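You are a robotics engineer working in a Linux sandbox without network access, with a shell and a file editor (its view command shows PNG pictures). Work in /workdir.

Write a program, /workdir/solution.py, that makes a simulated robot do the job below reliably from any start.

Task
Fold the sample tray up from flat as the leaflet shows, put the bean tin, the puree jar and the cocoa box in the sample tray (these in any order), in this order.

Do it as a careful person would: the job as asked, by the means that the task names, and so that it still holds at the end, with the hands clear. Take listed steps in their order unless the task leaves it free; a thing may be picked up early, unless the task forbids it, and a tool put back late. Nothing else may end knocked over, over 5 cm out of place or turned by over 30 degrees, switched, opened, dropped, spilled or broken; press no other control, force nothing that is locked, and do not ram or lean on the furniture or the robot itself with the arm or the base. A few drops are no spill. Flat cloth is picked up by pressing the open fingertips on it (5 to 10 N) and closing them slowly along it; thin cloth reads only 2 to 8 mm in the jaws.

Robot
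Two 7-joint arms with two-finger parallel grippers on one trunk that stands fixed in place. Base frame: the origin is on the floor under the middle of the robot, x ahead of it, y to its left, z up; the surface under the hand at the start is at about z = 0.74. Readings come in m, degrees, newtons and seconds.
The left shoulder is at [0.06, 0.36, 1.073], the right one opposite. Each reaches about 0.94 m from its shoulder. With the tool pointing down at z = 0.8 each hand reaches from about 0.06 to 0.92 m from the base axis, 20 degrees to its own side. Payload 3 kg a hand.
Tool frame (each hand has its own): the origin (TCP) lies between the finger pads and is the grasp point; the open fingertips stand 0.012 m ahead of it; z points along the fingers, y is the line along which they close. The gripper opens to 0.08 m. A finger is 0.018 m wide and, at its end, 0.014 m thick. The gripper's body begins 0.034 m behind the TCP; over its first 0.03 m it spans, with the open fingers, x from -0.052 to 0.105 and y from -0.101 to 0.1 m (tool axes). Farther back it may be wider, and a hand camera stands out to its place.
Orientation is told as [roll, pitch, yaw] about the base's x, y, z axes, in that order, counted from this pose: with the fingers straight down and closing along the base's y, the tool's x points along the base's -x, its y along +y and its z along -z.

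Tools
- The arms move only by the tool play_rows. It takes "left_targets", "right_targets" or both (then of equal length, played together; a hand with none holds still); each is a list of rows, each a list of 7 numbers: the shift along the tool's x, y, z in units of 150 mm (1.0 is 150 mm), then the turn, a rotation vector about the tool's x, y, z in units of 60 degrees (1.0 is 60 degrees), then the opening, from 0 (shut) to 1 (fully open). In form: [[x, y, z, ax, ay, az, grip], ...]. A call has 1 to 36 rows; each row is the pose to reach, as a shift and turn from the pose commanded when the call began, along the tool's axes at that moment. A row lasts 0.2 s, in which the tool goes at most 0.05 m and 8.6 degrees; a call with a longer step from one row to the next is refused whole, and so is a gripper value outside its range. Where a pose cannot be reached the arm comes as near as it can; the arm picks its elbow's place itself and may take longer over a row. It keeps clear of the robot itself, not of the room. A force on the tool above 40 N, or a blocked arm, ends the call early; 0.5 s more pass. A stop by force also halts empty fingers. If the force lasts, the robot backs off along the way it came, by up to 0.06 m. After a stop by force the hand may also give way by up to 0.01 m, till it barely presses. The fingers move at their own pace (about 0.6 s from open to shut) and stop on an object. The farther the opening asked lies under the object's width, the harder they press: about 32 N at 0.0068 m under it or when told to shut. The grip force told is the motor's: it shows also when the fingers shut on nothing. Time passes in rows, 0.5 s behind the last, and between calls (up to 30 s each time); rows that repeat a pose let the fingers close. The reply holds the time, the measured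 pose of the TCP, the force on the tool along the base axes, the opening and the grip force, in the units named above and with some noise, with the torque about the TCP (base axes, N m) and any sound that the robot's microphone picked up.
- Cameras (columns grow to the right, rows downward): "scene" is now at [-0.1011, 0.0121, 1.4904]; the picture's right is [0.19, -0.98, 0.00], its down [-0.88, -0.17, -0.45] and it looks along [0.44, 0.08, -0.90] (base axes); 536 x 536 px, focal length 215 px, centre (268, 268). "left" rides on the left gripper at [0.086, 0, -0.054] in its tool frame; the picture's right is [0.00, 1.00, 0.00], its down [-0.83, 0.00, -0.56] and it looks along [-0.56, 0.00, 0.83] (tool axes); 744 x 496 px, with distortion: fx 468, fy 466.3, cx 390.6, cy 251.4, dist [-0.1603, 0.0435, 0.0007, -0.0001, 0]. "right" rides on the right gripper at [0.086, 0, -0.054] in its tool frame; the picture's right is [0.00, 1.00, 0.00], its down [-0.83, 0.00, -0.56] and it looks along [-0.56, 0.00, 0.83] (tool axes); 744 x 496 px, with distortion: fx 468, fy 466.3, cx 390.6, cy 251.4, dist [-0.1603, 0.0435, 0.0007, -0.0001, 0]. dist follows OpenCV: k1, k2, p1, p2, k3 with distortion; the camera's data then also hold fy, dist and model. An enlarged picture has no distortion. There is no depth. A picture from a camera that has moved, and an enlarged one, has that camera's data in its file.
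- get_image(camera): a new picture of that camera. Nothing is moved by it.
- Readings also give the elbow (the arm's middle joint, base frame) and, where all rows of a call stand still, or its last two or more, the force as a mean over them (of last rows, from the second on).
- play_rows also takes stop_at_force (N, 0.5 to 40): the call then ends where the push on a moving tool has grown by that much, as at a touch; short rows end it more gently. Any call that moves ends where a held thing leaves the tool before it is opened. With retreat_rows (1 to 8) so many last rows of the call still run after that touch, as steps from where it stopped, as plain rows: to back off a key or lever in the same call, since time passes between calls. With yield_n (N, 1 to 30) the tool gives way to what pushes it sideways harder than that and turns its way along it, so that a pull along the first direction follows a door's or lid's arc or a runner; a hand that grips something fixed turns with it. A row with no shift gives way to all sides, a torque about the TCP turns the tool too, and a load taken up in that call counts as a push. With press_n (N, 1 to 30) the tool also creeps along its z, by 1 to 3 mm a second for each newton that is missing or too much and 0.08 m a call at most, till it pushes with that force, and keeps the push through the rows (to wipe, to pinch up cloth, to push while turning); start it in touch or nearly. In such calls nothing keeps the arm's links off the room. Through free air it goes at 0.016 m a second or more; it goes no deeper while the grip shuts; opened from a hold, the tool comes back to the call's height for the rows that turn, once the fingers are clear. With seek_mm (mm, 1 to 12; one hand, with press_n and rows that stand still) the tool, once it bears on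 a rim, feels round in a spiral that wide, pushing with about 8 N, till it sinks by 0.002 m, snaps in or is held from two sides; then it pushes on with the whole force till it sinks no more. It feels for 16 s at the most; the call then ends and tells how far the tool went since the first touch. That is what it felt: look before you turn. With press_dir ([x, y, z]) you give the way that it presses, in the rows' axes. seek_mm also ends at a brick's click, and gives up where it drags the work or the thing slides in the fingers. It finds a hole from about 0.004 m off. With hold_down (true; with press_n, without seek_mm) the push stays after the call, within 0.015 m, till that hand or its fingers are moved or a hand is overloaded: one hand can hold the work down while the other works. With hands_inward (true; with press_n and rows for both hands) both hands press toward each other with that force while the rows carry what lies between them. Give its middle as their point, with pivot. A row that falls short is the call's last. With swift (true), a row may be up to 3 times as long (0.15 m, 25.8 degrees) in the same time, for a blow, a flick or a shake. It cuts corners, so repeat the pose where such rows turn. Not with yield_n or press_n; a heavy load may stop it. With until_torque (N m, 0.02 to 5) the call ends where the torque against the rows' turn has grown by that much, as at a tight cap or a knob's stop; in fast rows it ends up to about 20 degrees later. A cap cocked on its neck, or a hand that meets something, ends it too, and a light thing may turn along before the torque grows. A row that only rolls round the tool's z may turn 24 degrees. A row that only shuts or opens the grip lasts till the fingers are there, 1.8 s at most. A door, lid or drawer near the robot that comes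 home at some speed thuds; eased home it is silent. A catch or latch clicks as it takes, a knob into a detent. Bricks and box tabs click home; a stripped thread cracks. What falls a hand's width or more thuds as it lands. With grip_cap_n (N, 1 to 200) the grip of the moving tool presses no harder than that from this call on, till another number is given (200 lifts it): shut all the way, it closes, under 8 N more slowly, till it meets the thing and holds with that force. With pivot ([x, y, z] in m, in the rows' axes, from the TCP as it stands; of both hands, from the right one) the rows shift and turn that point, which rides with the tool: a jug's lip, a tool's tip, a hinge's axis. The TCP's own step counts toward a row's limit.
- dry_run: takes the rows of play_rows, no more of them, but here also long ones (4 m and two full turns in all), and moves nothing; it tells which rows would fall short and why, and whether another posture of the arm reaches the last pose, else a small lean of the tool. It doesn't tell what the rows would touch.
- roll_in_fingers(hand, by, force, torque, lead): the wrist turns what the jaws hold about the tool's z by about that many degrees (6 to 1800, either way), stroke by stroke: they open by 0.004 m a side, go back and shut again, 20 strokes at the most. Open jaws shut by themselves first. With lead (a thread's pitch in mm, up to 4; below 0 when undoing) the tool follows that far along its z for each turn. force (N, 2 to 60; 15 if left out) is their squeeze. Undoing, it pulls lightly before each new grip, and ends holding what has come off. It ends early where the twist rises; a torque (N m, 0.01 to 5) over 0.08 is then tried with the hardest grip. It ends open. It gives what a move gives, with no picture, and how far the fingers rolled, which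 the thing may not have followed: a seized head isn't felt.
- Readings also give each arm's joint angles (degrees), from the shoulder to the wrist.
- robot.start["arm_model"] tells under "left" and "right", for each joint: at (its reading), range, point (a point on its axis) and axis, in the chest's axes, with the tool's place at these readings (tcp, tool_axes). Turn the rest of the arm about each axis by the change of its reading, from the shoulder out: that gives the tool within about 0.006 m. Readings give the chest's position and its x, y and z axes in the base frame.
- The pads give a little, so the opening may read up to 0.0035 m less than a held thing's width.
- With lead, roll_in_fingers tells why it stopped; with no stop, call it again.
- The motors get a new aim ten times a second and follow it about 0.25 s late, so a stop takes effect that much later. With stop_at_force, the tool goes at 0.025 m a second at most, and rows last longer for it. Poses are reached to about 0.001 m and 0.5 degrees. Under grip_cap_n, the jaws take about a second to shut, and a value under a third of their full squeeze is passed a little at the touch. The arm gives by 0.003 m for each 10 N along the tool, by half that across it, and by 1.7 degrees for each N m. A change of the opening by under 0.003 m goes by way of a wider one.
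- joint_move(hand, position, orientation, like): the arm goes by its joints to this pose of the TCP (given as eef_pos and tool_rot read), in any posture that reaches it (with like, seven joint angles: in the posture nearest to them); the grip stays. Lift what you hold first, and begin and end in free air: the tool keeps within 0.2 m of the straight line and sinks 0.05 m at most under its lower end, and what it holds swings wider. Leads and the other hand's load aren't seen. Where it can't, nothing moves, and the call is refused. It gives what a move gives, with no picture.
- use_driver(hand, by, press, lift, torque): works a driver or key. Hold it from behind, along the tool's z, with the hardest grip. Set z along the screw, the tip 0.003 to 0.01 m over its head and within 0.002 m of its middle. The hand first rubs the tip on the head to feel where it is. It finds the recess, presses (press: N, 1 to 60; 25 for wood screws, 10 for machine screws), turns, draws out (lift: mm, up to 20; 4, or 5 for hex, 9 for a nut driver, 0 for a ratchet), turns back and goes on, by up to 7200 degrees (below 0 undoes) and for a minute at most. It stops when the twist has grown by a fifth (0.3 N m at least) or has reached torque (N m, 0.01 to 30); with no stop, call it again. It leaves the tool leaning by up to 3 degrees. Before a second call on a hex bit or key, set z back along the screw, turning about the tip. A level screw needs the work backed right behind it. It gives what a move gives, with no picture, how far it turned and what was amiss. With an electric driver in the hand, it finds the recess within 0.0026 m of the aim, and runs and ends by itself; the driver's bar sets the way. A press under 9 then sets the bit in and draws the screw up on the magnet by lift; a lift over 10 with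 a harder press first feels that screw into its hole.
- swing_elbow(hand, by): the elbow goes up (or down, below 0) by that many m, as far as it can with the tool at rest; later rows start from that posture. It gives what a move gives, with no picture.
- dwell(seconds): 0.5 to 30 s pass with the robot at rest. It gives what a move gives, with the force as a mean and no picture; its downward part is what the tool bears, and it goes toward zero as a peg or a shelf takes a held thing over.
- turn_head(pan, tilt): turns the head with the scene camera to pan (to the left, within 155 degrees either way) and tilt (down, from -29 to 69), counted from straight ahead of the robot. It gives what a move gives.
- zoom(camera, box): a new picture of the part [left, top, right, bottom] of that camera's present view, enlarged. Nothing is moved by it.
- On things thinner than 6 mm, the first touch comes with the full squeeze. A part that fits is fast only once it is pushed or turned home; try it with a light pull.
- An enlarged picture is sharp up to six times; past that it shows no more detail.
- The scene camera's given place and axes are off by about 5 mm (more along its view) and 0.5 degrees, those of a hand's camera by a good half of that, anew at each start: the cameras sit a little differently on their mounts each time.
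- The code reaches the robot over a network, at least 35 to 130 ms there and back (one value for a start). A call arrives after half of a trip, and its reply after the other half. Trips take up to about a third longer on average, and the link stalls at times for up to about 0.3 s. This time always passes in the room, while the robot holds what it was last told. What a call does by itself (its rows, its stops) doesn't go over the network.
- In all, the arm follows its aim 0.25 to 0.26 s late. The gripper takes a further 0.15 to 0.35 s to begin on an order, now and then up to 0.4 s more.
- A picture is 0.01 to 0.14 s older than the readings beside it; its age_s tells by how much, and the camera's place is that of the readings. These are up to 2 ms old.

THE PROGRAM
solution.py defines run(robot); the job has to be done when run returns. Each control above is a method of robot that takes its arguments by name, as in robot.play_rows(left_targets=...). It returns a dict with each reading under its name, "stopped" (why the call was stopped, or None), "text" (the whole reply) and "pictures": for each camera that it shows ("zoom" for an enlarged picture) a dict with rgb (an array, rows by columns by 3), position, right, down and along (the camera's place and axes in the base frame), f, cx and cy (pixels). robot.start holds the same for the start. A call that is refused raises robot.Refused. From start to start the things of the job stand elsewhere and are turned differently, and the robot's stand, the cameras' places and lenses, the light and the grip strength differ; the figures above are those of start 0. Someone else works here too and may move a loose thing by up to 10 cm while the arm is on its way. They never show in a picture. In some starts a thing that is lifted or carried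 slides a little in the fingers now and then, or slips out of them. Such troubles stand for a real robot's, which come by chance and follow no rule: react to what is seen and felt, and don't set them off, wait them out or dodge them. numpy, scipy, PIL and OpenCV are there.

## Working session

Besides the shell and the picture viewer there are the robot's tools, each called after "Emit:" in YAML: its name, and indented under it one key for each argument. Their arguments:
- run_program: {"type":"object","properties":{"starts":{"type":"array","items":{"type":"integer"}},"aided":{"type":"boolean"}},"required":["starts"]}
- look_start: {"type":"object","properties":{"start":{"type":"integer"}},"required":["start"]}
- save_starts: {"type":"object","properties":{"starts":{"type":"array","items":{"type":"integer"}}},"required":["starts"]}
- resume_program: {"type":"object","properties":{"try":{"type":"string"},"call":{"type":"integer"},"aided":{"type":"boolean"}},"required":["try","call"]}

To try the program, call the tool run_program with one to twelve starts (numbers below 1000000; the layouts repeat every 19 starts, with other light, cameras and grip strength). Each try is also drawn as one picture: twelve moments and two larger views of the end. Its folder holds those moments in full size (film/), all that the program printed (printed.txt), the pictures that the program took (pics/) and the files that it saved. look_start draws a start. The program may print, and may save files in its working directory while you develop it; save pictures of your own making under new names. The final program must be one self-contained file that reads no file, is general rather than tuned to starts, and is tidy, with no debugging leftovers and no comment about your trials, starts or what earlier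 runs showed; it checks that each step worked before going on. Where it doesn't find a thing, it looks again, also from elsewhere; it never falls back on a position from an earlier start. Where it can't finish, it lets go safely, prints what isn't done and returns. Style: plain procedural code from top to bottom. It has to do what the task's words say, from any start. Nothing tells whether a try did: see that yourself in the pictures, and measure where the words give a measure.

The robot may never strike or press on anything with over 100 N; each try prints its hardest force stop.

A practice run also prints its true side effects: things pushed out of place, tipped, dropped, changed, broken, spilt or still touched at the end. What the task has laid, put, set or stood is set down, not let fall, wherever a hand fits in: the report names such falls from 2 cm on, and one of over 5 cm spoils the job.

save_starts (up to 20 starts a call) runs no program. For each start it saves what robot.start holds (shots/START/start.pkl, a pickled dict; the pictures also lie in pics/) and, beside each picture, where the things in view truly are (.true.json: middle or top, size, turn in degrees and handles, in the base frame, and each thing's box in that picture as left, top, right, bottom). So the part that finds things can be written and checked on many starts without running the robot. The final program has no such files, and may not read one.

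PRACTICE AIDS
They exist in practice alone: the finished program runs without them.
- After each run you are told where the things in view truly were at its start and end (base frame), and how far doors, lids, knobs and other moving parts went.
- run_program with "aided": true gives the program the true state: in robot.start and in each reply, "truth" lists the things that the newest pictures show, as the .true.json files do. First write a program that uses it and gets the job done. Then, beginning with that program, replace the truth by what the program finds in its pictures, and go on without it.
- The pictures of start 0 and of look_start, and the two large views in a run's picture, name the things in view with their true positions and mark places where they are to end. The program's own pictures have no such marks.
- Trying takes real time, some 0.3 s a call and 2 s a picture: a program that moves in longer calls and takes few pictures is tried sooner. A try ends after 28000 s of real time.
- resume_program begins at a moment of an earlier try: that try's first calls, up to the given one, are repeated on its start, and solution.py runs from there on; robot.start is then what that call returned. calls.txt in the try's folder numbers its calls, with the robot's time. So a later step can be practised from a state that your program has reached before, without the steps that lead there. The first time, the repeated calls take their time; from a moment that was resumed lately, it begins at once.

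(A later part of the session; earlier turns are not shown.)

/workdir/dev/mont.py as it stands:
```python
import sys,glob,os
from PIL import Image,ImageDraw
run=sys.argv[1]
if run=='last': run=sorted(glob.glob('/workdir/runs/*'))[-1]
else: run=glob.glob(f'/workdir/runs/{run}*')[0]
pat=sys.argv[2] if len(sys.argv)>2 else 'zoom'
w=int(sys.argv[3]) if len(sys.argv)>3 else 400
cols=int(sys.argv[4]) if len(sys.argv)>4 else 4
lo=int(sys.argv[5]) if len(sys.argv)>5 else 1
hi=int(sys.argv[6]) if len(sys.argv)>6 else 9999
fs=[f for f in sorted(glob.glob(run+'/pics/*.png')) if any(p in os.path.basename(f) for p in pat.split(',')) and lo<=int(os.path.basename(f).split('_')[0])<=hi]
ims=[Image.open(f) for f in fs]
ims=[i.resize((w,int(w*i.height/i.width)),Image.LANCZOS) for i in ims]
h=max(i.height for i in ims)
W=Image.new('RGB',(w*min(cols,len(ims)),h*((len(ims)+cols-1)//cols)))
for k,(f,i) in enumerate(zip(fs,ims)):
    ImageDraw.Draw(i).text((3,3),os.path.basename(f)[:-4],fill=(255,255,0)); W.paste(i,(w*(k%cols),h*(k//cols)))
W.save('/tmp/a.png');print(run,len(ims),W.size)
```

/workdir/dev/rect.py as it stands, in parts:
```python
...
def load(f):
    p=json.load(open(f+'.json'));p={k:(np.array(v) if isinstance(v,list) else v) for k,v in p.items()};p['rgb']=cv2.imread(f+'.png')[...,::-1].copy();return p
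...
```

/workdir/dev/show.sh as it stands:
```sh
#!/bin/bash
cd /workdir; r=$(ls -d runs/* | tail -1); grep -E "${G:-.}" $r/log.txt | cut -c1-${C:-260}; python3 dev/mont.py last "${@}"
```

Emit:
resume_program:
  try: "029_start0"
  call: 142
  aided: true

```text
start 0: the program ran to its end; ended at 316 s after 33 calls; force stops 0; side effects: sample tray right inner is still touched; sample tray left inner is still touched; sample tray right roll is still touched; sample tray left roll is still touched; picture: runs/030_start0/film.png
truly, at the start (base frame, m): sample tray middle [0.496, 0.041, 0.741], turned 84.0 degrees; bean tin middle [0.476, 0.354, 0.765], turned 27.0 degrees; sample tray inside top [0.492, 0.041, 0.742], turned 84.0 degrees; puree jar middle [0.576, -0.257, 0.764], turned 158.0 degrees; cocoa box middle [0.36, -0.274, 0.763], turned -75.0 degrees; sample tray left front ear middle [0.574, -0.101, 0.741], turned to 0.0 degrees (shut 90.0, open 0.0); sample tray left inner wall middle [0.474, -0.154, 0.741], turned to 0.0 degrees (shut 90.0, open 0.0); sample tray left wall top middle [0.478, -0.123, 0.741], turned to 0.0 degrees (shut 90.0, open 0.0); sample tray left outer wall middle [0.481, -0.093, 0.741], turned to 0.0 degrees (shut 90.0, open 0.0); sample tray right outer wall middle [0.51, 0.175, 0.741], turned to 0.0 degrees (shut 90.0, open 0.0); sample tray right wall top middle [0.514, 0.205, 0.741], turned to 0.0 degrees (shut 90.0, open 0.0); sample tray right front ear middle [0.603, 0.163, 0.741], turned to 0.0 degrees (shut 90.0, open 0.0); sample tray right inner wall middle [0.517, 0.235, 0.741], turned to 0.0 degrees (shut 90.0, open 0.0); sample tray right back ear middle [0.418, 0.183, 0.741], turned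 to 0.0 degrees (shut 90.0, open 0.0); sample tray front wall middle [0.59, 0.031, 0.741], turned to 0.0 degrees (shut 90.0, open 0.0); sample tray back wall middle [0.402, 0.051, 0.741], turned to 0.0 degrees (shut 90.0, open 0.0)
truly, at the end (base frame, m): sample tray middle [0.456, 0.039, 0.741], turned 90.0 degrees; bean tin middle [0.48, 0.53, 0.765], turned 27.0 degrees; sample tray inside top [0.452, 0.039, 0.742], turned 90.0 degrees; puree jar middle [0.576, -0.257, 0.764], turned 158.0 degrees; cocoa box middle [0.36, -0.274, 0.763], turned -75.0 degrees; sample tray left outer wall middle [0.456, -0.067, 0.77], turned to 88.9 degrees (shut 90.0, open 0.0); sample tray right outer wall middle [0.456, 0.146, 0.77], turned to 88.9 degrees (shut 90.0, open 0.0); sample tray right inner wall middle [0.456, 0.132, 0.775], turned to 104.0 degrees (shut 90.0, open 0.0); sample tray left inner wall middle [0.456, -0.053, 0.775], turned to 106.2 degrees (shut 90.0, open 0.0); sample tray right wall top middle [0.456, 0.144, 0.799], turned to 54.9 degrees (shut 90.0, open 0.0); sample tray left wall top middle [0.456, -0.066, 0.8], turned to 52.8 degrees (shut 90.0, open 0.0); sample tray right back ear middle [0.416, 0.143, 0.771], turned to 89.4 degrees (shut 90.0, open 0.0); sample tray left back ear middle [0.416, -0.064, 0.771], turned to 89.4 degrees (shut 90.0, open 0.0); sample tray back wall middle [0.387, 0.039, 0.769], turned to 83.9 degrees (shut 90.0, open 0.0); sample tray front wall middle [0.525, 0.039, 0.769], turned to 83.9 degrees (shut 90.0, open 0.0); leaflet middle [0.806, 0.039, 0.873], turned -94.0 degrees
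truly, parts that move: sample tray left front ear turns from 90 (shut) to 0 (open) degrees: 0 at the start, 0 to 90.2 on the way, 90.2 at the end; sample tray left inner wall turns from 90 (shut) to 0 (open) degrees: 0 at the start, 0 to 127.4 on the way, 106.2 at the end; sample tray left wall top turns from 90 (shut) to 0 (open) degrees: 0 at the start, 0 to 63.7 on the way, 52.8 at the end; sample tray left outer wall turns from 90 (shut) to 0 (open) degrees: 0 at the start, 0 to 90.4 on the way, 88.9 at the end; sample tray right outer wall turns from 90 (shut) to 0 (open) degrees: 0 at the start, 0 to 90.5 on the way, 88.9 at the end; sample tray right wall top turns from 90 (shut) to 0 (open) degrees: 0 at the start, 0 to 66 on the way, 54.9 at the end; sample tray right front ear turns from 90 (shut) to 0 (open) degrees: 0 at the start, 0 to 90 on the way, 89.4 at the end; sample tray right inner wall turns from 90 (shut) to 0 (open) degrees: 0 at the start, 0 to 127.3 on the way, 104 at the end
```

```bash
cd /workdir; G='.' C=230 dev/show.sh left,zoom 400 4 | tail -31
```

```text
frame [0.456 0.0395 0.74] 0.1
#1 l [-1.0 103.7 34.6] e1.3 F [0.6 -0.3 1.0] g79.8 r [0.4 -104.1 35.9] e1.1 F [-0.3 -0.5 1.2] g80.1
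SEE 3 e bw=81 fw=83 lbe=90 liw=114 low=90 lwt=10 rbe=90 rfe=90 riw=117 row=90 rwt=10 [0.456 0.038 0.741] 90.0 0
#4 l [-0.9 103.7 17.1] e1.5 F [0.2 -2.6 -0.7] g12.0 r [0.3 -104.4 18.5] e0.6 F [0.2 1.7 -0.2] g11.8
SEE 6 f bw=84 fw=84 lbe=90 liw=127 low=90 lwt=48 rbe=90 rfe=90 riw=127 row=90 rwt=50 [0.456 0.039 0.743] 90.0 0
#7 l [-0.8 103.5 17.7] e0.9 F [-0.8 -0.3 -0.4] g8.4 r [0.2 -103.9 17.4] e0.6 F [0.0 1.7 0.0] g7.0
SEE 9 g bw=84 fw=84 lbe=90 liw=125 low=90 lwt=53 rbe=90 rfe=90 riw=126 row=90 rwt=53 [0.456 0.039 0.743] 90.0 0
#10 l [-1.1 103.4 15.4] e1.3 F [1.0 -0.6 -0.3] g8.3 r [0.2 -103.9 15.5] e0.6 F [-1.0 0.0 0.6] g6.8
SEE 12 16 bw=84 fw=84 lbe=90 liw=125 low=90 lwt=54 rbe=90 rfe=90 riw=125 row=90 rwt=53 [0.456 0.039 0.741] 90.0 0
#13 l [-1.1 103.3 15.3] e1.5 F [-0.8 0.3 2.7] g8.3 r [0.1 -103.9 15.5] e1.0 F [-1.1 -0.6 3.7] g6.8
SEE 15 14.5 bw=84 fw=84 lbe=90 liw=125 low=90 lwt=54 rbe=90 rfe=90 riw=125 row=90 rwt=53 [0.456 0.039 0.741] 90.0 0
#16 l [-0.8 103.4 15.2] e2.4 F [1.0 -1.7 7.1] g8.3 r [0.3 -103.9 15.5] e2.5 F [-0.1 -1.5 5.7] g6.7
SEE 18 13 bw=84 fw=84 lbe=90 liw=124 low=90 lwt=55 rbe=90 rfe=90 riw=125 row=90 rwt=54 [0.456 0.039 0.741] 90.0 0
#19 l [-0.6 103.1 14.9] e3.6 F [-4.0 1.2 10.0] g7.7 r [0.4 -103.8 15.4] e3.9 F [-2.1 -1.8 7.1] g6.7
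SEE 21 11.5 bw=84 fw=84 lbe=90 liw=124 low=90 lwt=55 rbe=90 rfe=90 riw=121 row=90 rwt=57 [0.456 0.039 0.741] 90.0 0
#22 l [-0.2 102.9 14.7] e4.8 F [-1.5 -0.4 11.2] g7.7 r [0.6 -103.8 15.0] e5.0 F [-3.0 -2.8 12.2] g7.1
SEE 24 10 bw=84 fw=84 lbe=90 liw=118 low=90 lwt=61 rbe=90 rfe=90 riw=115 row=90 rwt=64 [0.456 0.039 0.741] 90.0 0
#25 l [0.1 103.2 14.6] e4.7 F [0.4 1.2 8.7] g5.8 r [0.9 -104.0 14.8] e4.9 F [-3.9 -3.3 14.3] g6.0
SEE 27 pinch bw=84 fw=84 lbe=90 liw=116 low=90 lwt=64 rbe=90 rfe=90 riw=114 row=90 rwt=66 [0.456 0.039 0.741] 90.0 0
#28 l [-0.1 103.3 15.0] e5.1 F [0.3 0.5 1.3] g39.9 r [0.7 -103.9 15.3] e5.3 F [0.3 -1.0 1.6] g39.8
SEE 30 open bw=84 fw=84 lbe=90 liw=106 low=90 lwt=54 rbe=90 rfe=90 riw=104 row=90 rwt=56 [0.456 0.039 0.741] 90.0 0
#31 l [-0.5 103.2 15.2] e1.2 F [-0.3 0.1 -0.5] g39.9 r [-0.3 -103.9 15.4] e0.7 F [-0.5 0.8 0.3] g39.8
SEE 33 up bw=84 fw=84 lbe=89 liw=106 low=89 lwt=53 rbe=89 rfe=89 riw=104 row=89 rwt=55 [0.456 0.039 0.741] 90.0 0
/workdir/runs/030_start0 11 (1600, 798)
```

```bash
cd /workdir; ls; ls dev; cat dev/lib.py; cat dev/f2.py; cat dev/e9.py dev/e10.py dev/e11.py; cat dev/mk.sh dev/show.sh
```

```text
__pycache__
dev
pics
runs
shots
solution.py
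start0
tab.py
e1.py
e10.py
e11.py
e2.py
e3.py
e4.py
e5.py
e6.py
e7.py
e8.py
e9.py
f2.py
fold.py
lib.py
mk.sh
mont.py
rect.py
show.sh
import numpy as np, cv2, pickle
from scipy.spatial.transform import Rotation as Rot
R0=np.diag([-1.,1.,-1.])
S={}
class Abort(Exception): pass
LOG=open('log.txt','w')
def log(*a):
    print(' '.join(str(np.round(x,4).tolist() if isinstance(x,(np.ndarray,float)) else x) for x in a).replace(', ',' '),file=LOG,flush=True)
def rot(ax,deg):
    ax={'x':[1,0,0],'y':[0,1,0],'z':[0,0,1]}[ax] if isinstance(ax,str) else ax
    ax=np.array(ax,float)
    return Rot.from_rotvec(ax/np.linalg.norm(ax)*np.radians(deg)).as_matrix()
def V(*a): return np.array(a,float)
def meas(h,r=None):
    r=r or S['r']
    return np.array(r[h+'_eef_pos']),Rot.from_euler('xyz',r[h+'_tool_rot'],degrees=True).as_matrix()@R0
def init(robot):
    S['robot']=robot;S['r']=robot.start;S['cmd']={h:list(meas(h))+[min(1,robot.start[h+'_finger_gap']/0.08)] for h in('left','right')};S['T']={};S['n']=0
    note(robot.start)
def note(r):
    t=r.get('truth')
    if t:
        for x in (t['things'] if isinstance(t,dict) else t): S['T'][x['name']]=x
def call(name,**k):
    r=getattr(S['robot'],name)(**k);S['n']+=1
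    if 'left_eef_pos' in r: S['r']=r
    note(r)
    return r
def pic(cam): return call('get_image',camera=cam)['pictures'][cam]
def proj(p,X):
    d=np.array(X)-p['position']
    return V(p['cx']+p['f']*(d@p['right'])/(d@p['along']),p['cy']+p['f']*(d@p['down'])/(d@p['along']))
def zoom(X,half,cam='scene',p=None):
    p=p or S.get('scene') or pic(cam)
    u,v=proj(p,X);h=half*p['f']/((np.array(X)-p['position'])@p['along'])
    H,W=p['rgb'].shape[:2]
    return call('zoom',camera=cam,box=[int(max(0,u-h)),int(max(0,v-h)),int(min(W,u+h)),int(min(H,v+h))])
def head(pan,tilt):
    call('turn_head',pan=pan,tilt=tilt);S['scene']=pic('scene')
def move(left=None,right=None,step=0.04,turn=8.,hold=0,**kw):
    """paths: lists of (pos,R,grip), None keeps"""
    paths={h:(p if isinstance(p,list) else [p]) for h,p in(('left',left),('right',right)) if p is not None}
    n=max(len(p) for p in paths.values());rows={h:[] for h in paths};cur={h:S['cmd'][h] for h in paths}
    for i in range(n):
        nx={};k=1
        for h,p in paths.items():
            w=p[min(i,len(p)-1)];nx[h]=[cur[h][j] if j>=len(w) or w[j] is None else w[j] for j in range(3)]
            k=max(k,np.linalg.norm(nx[h][0]-cur[h][0])/step,np.degrees(Rot.from_matrix(cur[h][1].T@nx[h][1]).magnitude())/turn)
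        k=int(np.ceil(k-1e-6))
        for h in paths:
            rv=Rot.from_matrix(cur[h][1].T@nx[h][1]).as_rotvec()
            for j in range(1,k+1):
                rows[h].append([cur[h][0]+(nx[h][0]-cur[h][0])*j/k,cur[h][1]@Rot.from_rotvec(rv*j/k).as_matrix(),nx[h][2]])
        cur=nx
    for h in rows: rows[h]+=[rows[h][-1]]*hold
    N=len(next(iter(rows.values())))
    for a in range(0,N,36):
        args={}
        for h in rows:
            p,R,_=S['cmd'][h]
            args[h+'_targets']=[[*map(float,R.T@(q-p)/0.15),*map(float,np.degrees(Rot.from_matrix(R.T@Q).as_rotvec())/60),float(g)] for q,Q,g in rows[h][a:a+36]]
        r=call('play_rows',**args,**kw)
        for h in rows: S['cmd'][h]=list(rows[h][a:a+36][-1])
        if r['stopped'] or 'press_n' in kw:
            for h in rows: S['cmd'][h][:2]=meas(h)
        msg=[f"#{S['n']}"]
        for h in rows:
            p,R=meas(h);e=(p-rows[h][a:a+36][-1][0])*1000
            msg+=[h[0],(where(h) if 'c' in S else np.round(p*1000,1)).tolist(),'e%.1f'%np.linalg.norm(e),'F',np.round(rot('z',-S.get('psi',0))@r[h+'_force'],1).tolist(),'g%.1f'%(r[h+'_finger_gap']*1000)]
        ex=[l.replace('the force on the tool','F')[:300] for l in r['text'].split('\n') if not l.startswith(('t:','left_','right_','chest','head','left joints','right joints','stops so far'))]
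        log(*msg,*[e[:16] if e.startswith('stopped') else e for e in ex])
        if r['stopped'] and 'stop_at_force' not in kw: raise Abort(r['stopped'])
        if 'out of reach' in r['text']: raise Abort('reach')
        if r['stopped']: break
    return r
def angles():
    sh=lambda n:''.join(w[0] for w in n.split()[2:])
    return ' '.join(f"{sh(n)}={t['now']:.0f}" for n,t in sorted(S['T'].items()) if abs(t.get('now',0))>1)
def tray():
    t=S['T']['sample tray'];y=t['yaw']%180-180
    return V(*t['centre'][:2],0.74),y
def setframe(c=None,psi=None):
    if c is None:
        t=S['T']['sample tray'];c=V(*t['centre'][:2],0.74)
        psi=t['yaw']%180-90
    S['c']=c;S['psi']=psi;log('frame',c,psi)
def P(x,y,z): return S['c']+rot('z',S['psi'])@V(x,y,z)/1000
def D(x,y,z): return rot('z',S['psi'])@V(x,y,z)
def O(yaw=0,rx=0,ry=0): return rot('z',S['psi'])@rot('y',ry)@rot('x',rx)@rot('z',yaw)@R0
def tip(x,y,z,R,g=None,off=(0,0,12)): return (P(x,y,z)-R@V(*off)/1000,R,g)
def where(h,off=(0,0,12)):
    p,R=meas(h);return np.round(rot('z',-S['psi'])@(p+R@V(*off)/1000-S['c'])*1000,1)
def see(tag='',half=0.2):
    zoom(S['c']+V(0,0,0.03),half);t=S['T']['sample tray']
    log('SEE',S['n'],tag,angles(),t['centre'],t['yaw'],t['tilt'])
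def rel(h,d,g=None):
    return (S['cmd'][h][0]+D(*d)/1000,None,g)
def hsee(cam,tag=''):
    pic(cam);t=S['T']['sample tray']
    log('SEE',S['n'],tag,angles(),t['centre'],t['yaw'],t['tilt'])
def still(h,n,**kw):
    return move(**{h:(None,None,None)},hold=n-1,**kw)

def pdir(h,*d): return [float(x) for x in S['cmd'][h][1].T@D(*d)]
def F(h): return rot('z',-S['psi'])@S['r'][h+'_force']
def touch(h,d=(0,0,-1),maxd=15,f=3.0,step=0.0006):
    return move(**{h:rel(h,V(*d)*maxd)},step=step,stop_at_force=f)
def hold(h,n=20):
    touch(h,f=3,step=0.001)
    return still(h,8,press_n=n,hold_down=True,press_dir=pdir(h,0,0,-1))
def hz(cam,X,half=0.06,tag=''):
    p=pic(cam);t=S['T']['sample tray']
    log('SEE',S['n'],tag,angles(),t['centre'],t['yaw'],t['tilt'])
    if half:
        try: zoom(X,half,cam,p)
        except Exception as e: log('nozoom')

def cs(a): return np.cos(np.radians(a)),np.sin(np.radians(a))
def lead(R,d,half=14):
    """offset of the finger corner that leads along tray direction d"""
    return (0,half*np.sign((R@V(0,1,0))@D(*d)),12)
def sync(h):
    S['cmd'][h][:2]=meas(h)
def go(left=None,right=None,**k):
    r=move(left,right,hold=k.pop('hold',1),**k)
    for h,p in(('left',left),('right',right)):
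        if p is not None: sync(h)
    return r
def resumed(robot,c,psi,gl=None,gr=None):
    init(robot);setframe(V(*c,0.74),psi)
    for h,g in(('left',gl),('right',gr)):
        if g is not None: S['cmd'][h][2]=g
def ang(n):
    return [t['now'] for k,t in S['T'].items() if 'now' in t and ''.join(w[0] for w in k.split()[2:])==n][0]

def truthframe():
    t=S['T']['sample tray'];c=V(*t['centre'][:2],0.74);psi=t['yaw']%180-90
    try:
        d=np.array(S['T']['sample tray left outer wall']['pivot'])-S['T']['sample tray right outer wall']['pivot']
        q=np.degrees(np.arctan2(d[1],d[0]))%180-90
        if abs(q-psi)<1: psi=(q+psi)/2
    except KeyError: pass
    setframe(c,psi)
def mv(h,p,**k): return move(**{h:p},**k)
def gg(h,p,**k): return go(**{h:p},**k)
def shift(dx,dy): S['c']=P(dx,dy,0);log('shift',float(dx),float(dy))
def dwell(s): return call('dwell',seconds=s)
def run(robot):
    try: main(robot)
    except Abort as e:
        log('ABORT',e);pic('left');pic('right');see()
    except Exception:
        import traceback;log('ABORT',traceback.format_exc())
def longwall(sx,peak=147):
    h='right';R=O(90);d=(-sx,0,0);off=lead(R,d);y=-65
    def pt(x,z,y=y): return tip(sx*x,y,z,R,0,off)
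    mv(h,[pt(135,90,-90),pt(135,15)],hold=2);gg(h,pt(134,3))
    touch(h);z0=where(h,off)[2]
    mv(h,rel(h,(0,0,1.5)),hold=3)
    hold('left',22)
    mv(h,rel(h,(-sx*(abs(where(h,off)[0])-124),0,0)),step=0.002)
    for i in range(25):
        z=where(h,off)[2]
        mv(h,rel(h,(-sx*0.6*(z<z0+1),0,-0.4*(z>z0+0.6)+0.3*(F(h)[2]>1.5))),hold=2)
        if F(h)[0]*sx-0.8*max(F(h)[2],0)>3 and where(h,off)[2]<z0+0.8: break
    x,_,z=where(h,off);shift(x-sx*123,0)
    p=S['cmd'][h][0]
    rr=lambda a:np.interp(a,[0,15,45,60,75,90],[57,55,53.5,51,47,45])
    mv(h,[(p+D(-sx*(57-rr(a)*cs(a)[0]),0,rr(a)*cs(a)[1])/1000,None,None) for a in list(np.arange(1,10,1.5))+list(np.arange(11,84,3))],hold=2)
    hsee('left','mid')
    if max(ang('bw')*(sx<0),ang('fw')*(sx>0))<60: raise Abort('lost')
    mv(h,[pt(67+45*cs(a)[0],1+45*cs(a)[1]) for a in np.linspace(90,peak,12)])
    dwell(12);hsee('left','peak')
    mv(h,[pt(67+45*cs(a)[0],1+45*cs(a)[1]) for a in np.linspace(peak,70,8)]+[pt(85,90,-90)])
    sync(h);hsee('right','rel')
def carry(c,psi):
    h='right';R=O(90)
    mv(h,tip(-68,0,90,R,0.5));gg(h,tip(-68,0,25,R,0.5))
    mv(h,(None,None,0),hold=3)
    mv(h,tip(-68,0,27,R,0))
    setframe(V(*c,0.74),psi);R=O(90)
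    gg(h,tip(-68,0,27,R,0),step=0.012,turn=3);gg(h,tip(-68,0,25,R,0))
    mv(h,(None,None,0.5),hold=2);gg(h,tip(-68,0,90,R,0.5));hsee(h)
def ear(sx,sy,peak=150,r=40,z=36):
    h='left' if sy>0 else 'right';R=O(-90*sy)
    def pt(a,zz=z):
        c,s=cs(a);n=V(sx*c,sy*s);u=V(-sx*s,sy*c)
        q=V(sx*66.5,sy*103.5)+r*u+n*1+V(14*np.sign(n[0])*min(1,abs(c)*5),9*np.sign(n[1])*min(1,abs(s)*5))
        return tip(q[0],q[1],zz,R,0)
    mv(h,pt(-25,85),hold=2);gg(h,pt(-25))
    mv(h,[pt(a) for a in np.linspace(-20,peak,34)],step=0.008)
    dwell(12);hsee(h,'peak')
    mv(h,[pt(a) for a in np.linspace(peak,70,10)])
    mv(h,pt(70,85));hsee(h,'rel')
HS=(('left',1),('right',-1))
def both(path,**k):
    """path of (corner y, z, grip, corner offset)"""
    R=O(0)
    return move(**{h:[tip(0,sy*y,z,R,g,lead(R,(0,-sy,0),o)) for y,z,g,o in path] for h,sy in HS},**k)
def both_see(tag):
    pic('left');hsee('right',tag)
def ends():
    R=O(0);z0={}
    both([(235,100,1,54)]);both([(235,15,1,54)]);both([(228,3,1,54)],hold=1)
    for h,sy in HS:
        sync(h);touch(h);z0[h]=where(h,lead(R,(0,-sy,0),54))[2];mv(h,rel(h,(0,0,0.4)))
    move(**{h:rel(h,(0,sy*(224-abs(where(h,lead(R,(0,-sy,0),54))[1])),0)) for h,sy in HS},step=0.0006)
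    for i in range(25):
        move(**{h:rel(h,(0,-sy*0.3,-0.4*(where(h,lead(R,(0,-sy,0),54))[2]>z0[h]+0.6)+0.3*(F(h)[2]>1.5))) for h,sy in HS},hold=2)
        if sum(sy*F(h)[1]-0.8*max(F(h)[2],0) for h,sy in HS)/2>2: break
    shift(0,sum(where(h,lead(R,(0,-sy,0),54))[1] for h,sy in HS)/2);both_see('pre')
    rr=lambda a:np.interp(a,[0,15,45,60,75],[60,58.3,56,54,50])
    move(**{h:[(S['cmd'][h][0]+D(0,-sy*(60-rr(a)*cs(a)[0]),rr(a)*cs(a)[1])/1000,None,None) for a in list(np.arange(1,10,1.5))+list(np.arange(12,76,3))] for h,sy in HS},hold=2)
    both_see('lift')
    if ang('liw')+ang('lwt')<40: raise Abort('lost')
    both([(161,62,1,54),(140,76,1,54)],step=0.005);both_see('a')
    both([(110,80,1,54)],step=0.005);both_see('b')
    both([(85,78,1,54)],step=0.005);both_see('c')
    both([(65,72,1,54),(52,63,1,54)],step=0.004);both_see('d')
    both([(106,47,1,0)],step=0.004);both_see('e')
    both([(106,47,g,0) for g in(0.9,0.8,0.7,0.62)]);both([(106,20,0.62,0)],step=0.004);both_see('f')
    both([(105,20,g,0) for g in(0.5,0.4,0.3,0.22)],hold=2);both_see('g')
    both([(104,20,g,0) for g in(0.15,0.08,0)],hold=3);both_see('h')
    both([(104,20,0.4,0)],hold=3);both([(104,100,0.4,0)]);both_see('i')
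def main(robot):
    init(robot);truthframe();head(0,50)
    go(left=tip(0,100,40,O(0),1),right=tip(-150,-200,120,O(90),0))
    go(left=tip(0,100,5,O(0),1))
    longwall(-1)
    go(left=tip(0,100,90,O(0),1));go(left=tip(0,220,120,O(0),1));hsee('left');truthframe()
    carry((0.46,0.04),0);truthframe()
    go(left=tip(0,100,90,O(0),1),right=tip(130,-120,120,O(90),0))
    go(left=tip(0,100,5,O(0),1))
    longwall(1);truthframe()
    ear(1,-1);ear(-1,-1)
    go(left=tip(0,100,90,O(0),1),right=tip(0,-160,90,O(90),1))
    go(left=tip(0,160,100,O(-90),0));hsee('left');truthframe()
    go(right=tip(0,-155,5,O(90),1));hold('right',15)
    ear(1,1);ear(-1,1)
    go(right=tip(0,-200,100,O(90),1));hsee('right');truthframe()
    ends();see()
def main(robot):
    resumed(robot,(0.456,0.041),0.1,1,1)
    ends();see()
def main(robot):
    resumed(robot,(0.456,0.0395),0.1,1,1)
    both([(104.5,35,1,0)],step=0.004);both_see('e')
    both([(104.5,z,g,0) for z,g in((30,0.9),(26,0.8),(23,0.68),(20,0.55),(19,0.42),(18,0.3),(18,0.22),(18,0.15))],hold=3);both_see('f')
    both([(104,18,0.09,0)],hold=4);both_see('g')
    for z in(16,14.5,13,11.5,10):
        both([(104,z,0.09,0)],step=0.0005,hold=2);both_see(z)
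        if F('left')[2]>12: break
    both([(104,z,0,0)],hold=4);both_see('pinch')
    both([(104,z,0.5,0)],hold=4);both_see('open')
    both([(104,z+6,0.5,0)],hold=2);both_see('up')
#!/bin/bash
cd /workdir; cat dev/lib.py "$@" > solution.py; python3 -m py_compile solution.py
#!/bin/bash
cd /workdir; r=$(ls -d runs/* | tail -1); grep -E "${G:-.}" $r/log.txt | cut -c1-${C:-260}; python3 dev/mont.py last "${@}"
```

```bash
cd /workdir; ls runs; ls runs/030_start0 runs/030_start0/pics; cat dev/mont.py; cut -c1-260 runs/030_start0/log.txt; ls start0/pics pics | head -30
```

```text
002_start1
003_start1
004_start9
005_start0
006_start0
007_start0
008_start0
009_start0
010_start0
011_start0
012_start0
013_start0
014_start0
015_start0
016_start0
017_start0
018_start0
019_start0
020_start0
021_start0
022_start0
023_start0
024_start0
025_start0
026_start0
027_start0
028_start0
029_start0
030_start0
runs/030_start0:
calls.txt
film
film.png
log.txt
pics
printed.txt
solution.py

runs/030_start0/pics:
174_right.json
174_right.png
176_left.json
176_left.png
177_right.json
177_right.png
180_left.json
180_left.png
181_right.json
181_right.png
183_left.json
183_left.png
184_right.json
184_right.png
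186_left.json
186_left.png
187_right.json
187_right.png
189_left.json
189_left.png
190_right.json
190_right.png
192_left.json
192_left.png
193_right.json
193_right.png
195_left.json
195_left.png
196_right.json
196_right.png
198_left.json
198_left.png
199_right.json
199_right.png
201_left.json
201_left.png
202_right.json
202_right.png
205_left.json
205_left.png
206_right.json
206_right.png
208_left.json
208_left.png
209_right.json
209_right.png
import sys,glob,os
from PIL import Image,ImageDraw
run=sys.argv[1]
if run=='last': run=sorted(glob.glob('/workdir/runs/*'))[-1]
else: run=glob.glob(f'/workdir/runs/{run}*')[0]
pat=sys.argv[2] if len(sys.argv)>2 else 'zoom'
w=int(sys.argv[3]) if len(sys.argv)>3 else 400
cols=int(sys.argv[4]) if len(sys.argv)>4 else 4
lo=int(sys.argv[5]) if len(sys.argv)>5 else 1
hi=int(sys.argv[6]) if len(sys.argv)>6 else 9999
fs=[f for f in sorted(glob.glob(run+'/pics/*.png')) if any(p in os.path.basename(f) for p in pat.split(',')) and lo<=int(os.path.basename(f).split('_')[0])<=hi]
ims=[Image.open(f) for f in fs]
ims=[i.resize((w,int(w*i.height/i.width)),Image.LANCZOS) for i in ims]
h=max(i.height for i in ims)
W=Image.new('RGB',(w*min(cols,len(ims)),h*((len(ims)+cols-1)//cols)))
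for k,(f,i) in enumerate(zip(fs,ims)):
    ImageDraw.Draw(i).text((3,3),os.path.basename(f)[:-4],fill=(255,255,0)); W.paste(i,(w*(k%cols),h*(k//cols)))
W.save('/tmp/a.png');print(run,len(ims),W.size)
frame [0.456 0.0395 0.74] 0.1
#1 l [-1.0 103.7 34.6] e1.3 F [0.6 -0.3 1.0] g79.8 r [0.4 -104.1 35.9] e1.1 F [-0.3 -0.5 1.2] g80.1
SEE 3 e bw=81 fw=83 lbe=90 liw=114 low=90 lwt=10 rbe=90 rfe=90 riw=117 row=90 rwt=10 [0.456 0.038 0.741] 90.0 0
#4 l [-0.9 103.7 17.1] e1.5 F [0.2 -2.6 -0.7] g12.0 r [0.3 -104.4 18.5] e0.6 F [0.2 1.7 -0.2] g11.8
SEE 6 f bw=84 fw=84 lbe=90 liw=127 low=90 lwt=48 rbe=90 rfe=90 riw=127 row=90 rwt=50 [0.456 0.039 0.743] 90.0 0
#7 l [-0.8 103.5 17.7] e0.9 F [-0.8 -0.3 -0.4] g8.4 r [0.2 -103.9 17.4] e0.6 F [0.0 1.7 0.0] g7.0
SEE 9 g bw=84 fw=84 lbe=90 liw=125 low=90 lwt=53 rbe=90 rfe=90 riw=126 row=90 rwt=53 [0.456 0.039 0.743] 90.0 0
#10 l [-1.1 103.4 15.4] e1.3 F [1.0 -0.6 -0.3] g8.3 r [0.2 -103.9 15.5] e0.6 F [-1.0 0.0 0.6] g6.8
SEE 12 16 bw=84 fw=84 lbe=90 liw=125 low=90 lwt=54 rbe=90 rfe=90 riw=125 row=90 rwt=53 [0.456 0.039 0.741] 90.0 0
#13 l [-1.1 103.3 15.3] e1.5 F [-0.8 0.3 2.7] g8.3 r [0.1 -103.9 15.5] e1.0 F [-1.1 -0.6 3.7] g6.8
SEE 15 14.5 bw=84 fw=84 lbe=90 liw=125 low=90 lwt=54 rbe=90 rfe=90 riw=125 row=90 rwt=53 [0.456 0.039 0.741] 90.0 0
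#16 l [-0.8 103.4 15.2] e2.4 F [1.0 -1.7 7.1] g8.3 r [0.3 -103.9 15.5] e2.5 F [-0.1 -1.5 5.7] g6.7
SEE 18 13 bw=84 fw=84 lbe=90 liw=124 low=90 lwt=55 rbe=90 rfe=90 riw=125 row=90 rwt=54 [0.456 0.039 0.741] 90.0 0
#19 l [-0.6 103.1 14.9] e3.6 F [-4.0 1.2 10.0] g7.7 r [0.4 -103.8 15.4] e3.9 F [-2.1 -1.8 7.1] g6.7
SEE 21 11.5 bw=84 fw=84 lbe=90 liw=124 low=90 lwt=55 rbe=90 rfe=90 riw=121 row=90 rwt=57 [0.456 0.039 0.741] 90.0 0
#22 l [-0.2 102.9 14.7] e4.8 F [-1.5 -0.4 11.2] g7.7 r [0.6 -103.8 15.0] e5.0 F [-3.0 -2.8 12.2] g7.1
SEE 24 10 bw=84 fw=84 lbe=90 liw=118 low=90 lwt=61 rbe=90 rfe=90 riw=115 row=90 rwt=64 [0.456 0.039 0.741] 90.0 0
#25 l [0.1 103.2 14.6] e4.7 F [0.4 1.2 8.7] g5.8 r [0.9 -104.0 14.8] e4.9 F [-3.9 -3.3 14.3] g6.0
SEE 27 pinch bw=84 fw=84 lbe=90 liw=116 low=90 lwt=64 rbe=90 rfe=90 riw=114 row=90 rwt=66 [0.456 0.039 0.741] 90.0 0
#28 l [-0.1 103.3 15.0] e5.1 F [0.3 0.5 1.3] g39.9 r [0.7 -103.9 15.3] e5.3 F [0.3 -1.0 1.6] g39.8
SEE 30 open bw=84 fw=84 lbe=90 liw=106 low=90 lwt=54 rbe=90 rfe=90 riw=104 row=90 rwt=56 [0.456 0.039 0.741] 90.0 0
#31 l [-0.5 103.2 15.2] e1.2 F [-0.3 0.1 -0.5] g39.9 r [-0.3 -103.9 15.4] e0.7 F [-0.5 0.8 0.3] g39.8
SEE 33 up bw=84 fw=84 lbe=89 liw=106 low=89 lwt=53 rbe=89 rfe=89 riw=104 row=89 rwt=55 [0.456 0.039 0.741] 90.0 0
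pics:

start0/pics:
000_left.json
000_left.png
000_right.json
000_right.png
000_scene.json
000_scene.png
```

```bash
cd /workdir; python3 - <<'E'
import json,glob
f=sorted(glob.glob('shots/0/pics/*scene*.true.json')+glob.glob('shots/0/*scene*.true.json')+glob.glob('start0/pics/*scene*true.json'))
print(f)
t=json.load(open(f[0]))
t=t['things'] if isinstance(t,dict) else t
for x in t: print({k:v for k,v in x.items() if k not in('box',)})
E
```

```text
['shots/0/pics/000_scene.true.json']
{'name': 'sample tray', 'centre': [0.496, 0.041, 0.741], 'size': [0.211, 0.132, 0.002], 'yaw': 84.0, 'tilt': 0, 'foot_top_z': [0.74, 0.742]}
{'name': 'bean tin', 'centre': [0.476, 0.354, 0.765], 'size': [0.051, 0.051, 0.05], 'yaw': 27.0, 'tilt': 0, 'foot_top_z': [0.74, 0.79]}
{'name': 'sample tray inside', 'top': [0.492, 0.041, 0.742], 'size': [0.172, 0.106], 'yaw': 84.0}
{'name': 'puree jar', 'centre': [0.576, -0.257, 0.764], 'size': [0.046, 0.046, 0.049], 'yaw': 158.0, 'tilt': 0, 'foot_top_z': [0.74, 0.789]}
{'name': 'cocoa box', 'centre': [0.36, -0.274, 0.763], 'size': [0.052, 0.036, 0.046], 'yaw': -75.0, 'tilt': 0, 'foot_top_z': [0.74, 0.786]}
{'name': 'sample tray left front ear', 'centre': [0.574, -0.101, 0.741], 'handles': [[0.567, -0.125, 0.741]], 'moves': 'turns', 'axis': [-0.99, 0.11, 0.0], 'pivot': [0.579, -0.072, 0.741], 'now': 0.0, 'shut_open': [90.0, 0.0]}
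{'name': 'sample tray left inner wall', 'centre': [0.474, -0.154, 0.741], 'handles': [[0.472, -0.174, 0.741]], 'moves': 'turns', 'axis': [-0.99, 0.11, 0.0], 'pivot': [0.477, -0.126, 0.741], 'now': 0.0, 'shut_open': [90.0, 0.0]}
{'name': 'sample tray left wall top', 'centre': [0.478, -0.123, 0.741], 'moves': 'turns', 'axis': [-0.99, 0.11, 0.0], 'pivot': [0.478, -0.121, 0.741], 'now': 0.0, 'shut_open': [90.0, 0.0]}
{'name': 'sample tray left outer wall', 'centre': [0.481, -0.093, 0.741], 'moves': 'turns', 'axis': [-0.99, 0.11, 0.0], 'pivot': [0.484, -0.064, 0.741], 'now': 0.0, 'shut_open': [90.0, 0.0]}
{'name': 'sample tray right outer wall', 'centre': [0.51, 0.175, 0.741], 'moves': 'turns', 'axis': [0.99, -0.11, 0.0], 'pivot': [0.507, 0.146, 0.741], 'now': 0.0, 'shut_open': [90.0, 0.0]}
{'name': 'sample tray right wall top', 'centre': [0.514, 0.205, 0.741], 'moves': 'turns', 'axis': [0.99, -0.11, 0.0], 'pivot': [0.513, 0.203, 0.741], 'now': 0.0, 'shut_open': [90.0, 0.0]}
{'name': 'sample tray right front ear', 'centre': [0.603, 0.163, 0.741], 'handles': [[0.601, 0.188, 0.741]], 'moves': 'turns', 'axis': [0.99, -0.11, 0.0], 'pivot': [0.601, 0.133, 0.741], 'now': 0.0, 'shut_open': [90.0, 0.0]}
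{'name': 'sample tray right inner wall', 'centre': [0.517, 0.235, 0.741], 'handles': [[0.519, 0.256, 0.741]], 'moves': 'turns', 'axis': [0.99, -0.11, 0.0], 'pivot': [0.514, 0.207, 0.741], 'now': 0.0, 'shut_open': [90.0, 0.0]}
{'name': 'sample tray right back ear', 'centre': [0.418, 0.183, 0.741], 'handles': [[0.424, 0.207, 0.741]], 'moves': 'turns', 'axis': [0.99, -0.11, 0.0], 'pivot': [0.412, 0.154, 0.741], 'now': 0.0, 'shut_open': [90.0, 0.0]}
{'name': 'sample tray front wall', 'centre': [0.59, 0.031, 0.741], 'moves': 'turns', 'axis': [-0.11, -0.99, 0.0], 'pivot': [0.561, 0.034, 0.741], 'now': 0.0, 'shut_open': [90.0, 0.0]}
{'name': 'sample tray back wall', 'centre': [0.402, 0.051, 0.741], 'moves': 'turns', 'axis': [0.11, 0.99, 0.0], 'pivot': [0.43, 0.048, 0.741], 'now': 0.0, 'shut_open': [90.0, 0.0]}
```

```bash
cd /workdir; python3 dev/mont.py 030 left,right 600 3 174 209 >/dev/null; python3 - <<'E'
from PIL import Image
import glob
fs=['runs/030_start0/pics/'+n for n in ('176_left.png','180_left.png','198_left.png','201_left.png','205_left.png','208_left.png')]
W=Image.new('RGB',(744*2,496*3))
for k,f in enumerate(fs): W.paste(Image.open(f),(744*(k%2),496*(k//2)))
W.save('/tmp/a.png')
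E
grep -l leaflet runs/00*/pics/*.json | head -3; ls runs/002_start1/pics runs/003_start1/pics runs/004_start9/pics | head -60
```

```text
grep: runs/00*/pics/*.json: No such file or directory
ls: cannot access 'runs/002_start1/pics': No such file or directory
ls: cannot access 'runs/003_start1/pics': No such file or directory
ls: cannot access 'runs/004_start9/pics': No such file or directory
```

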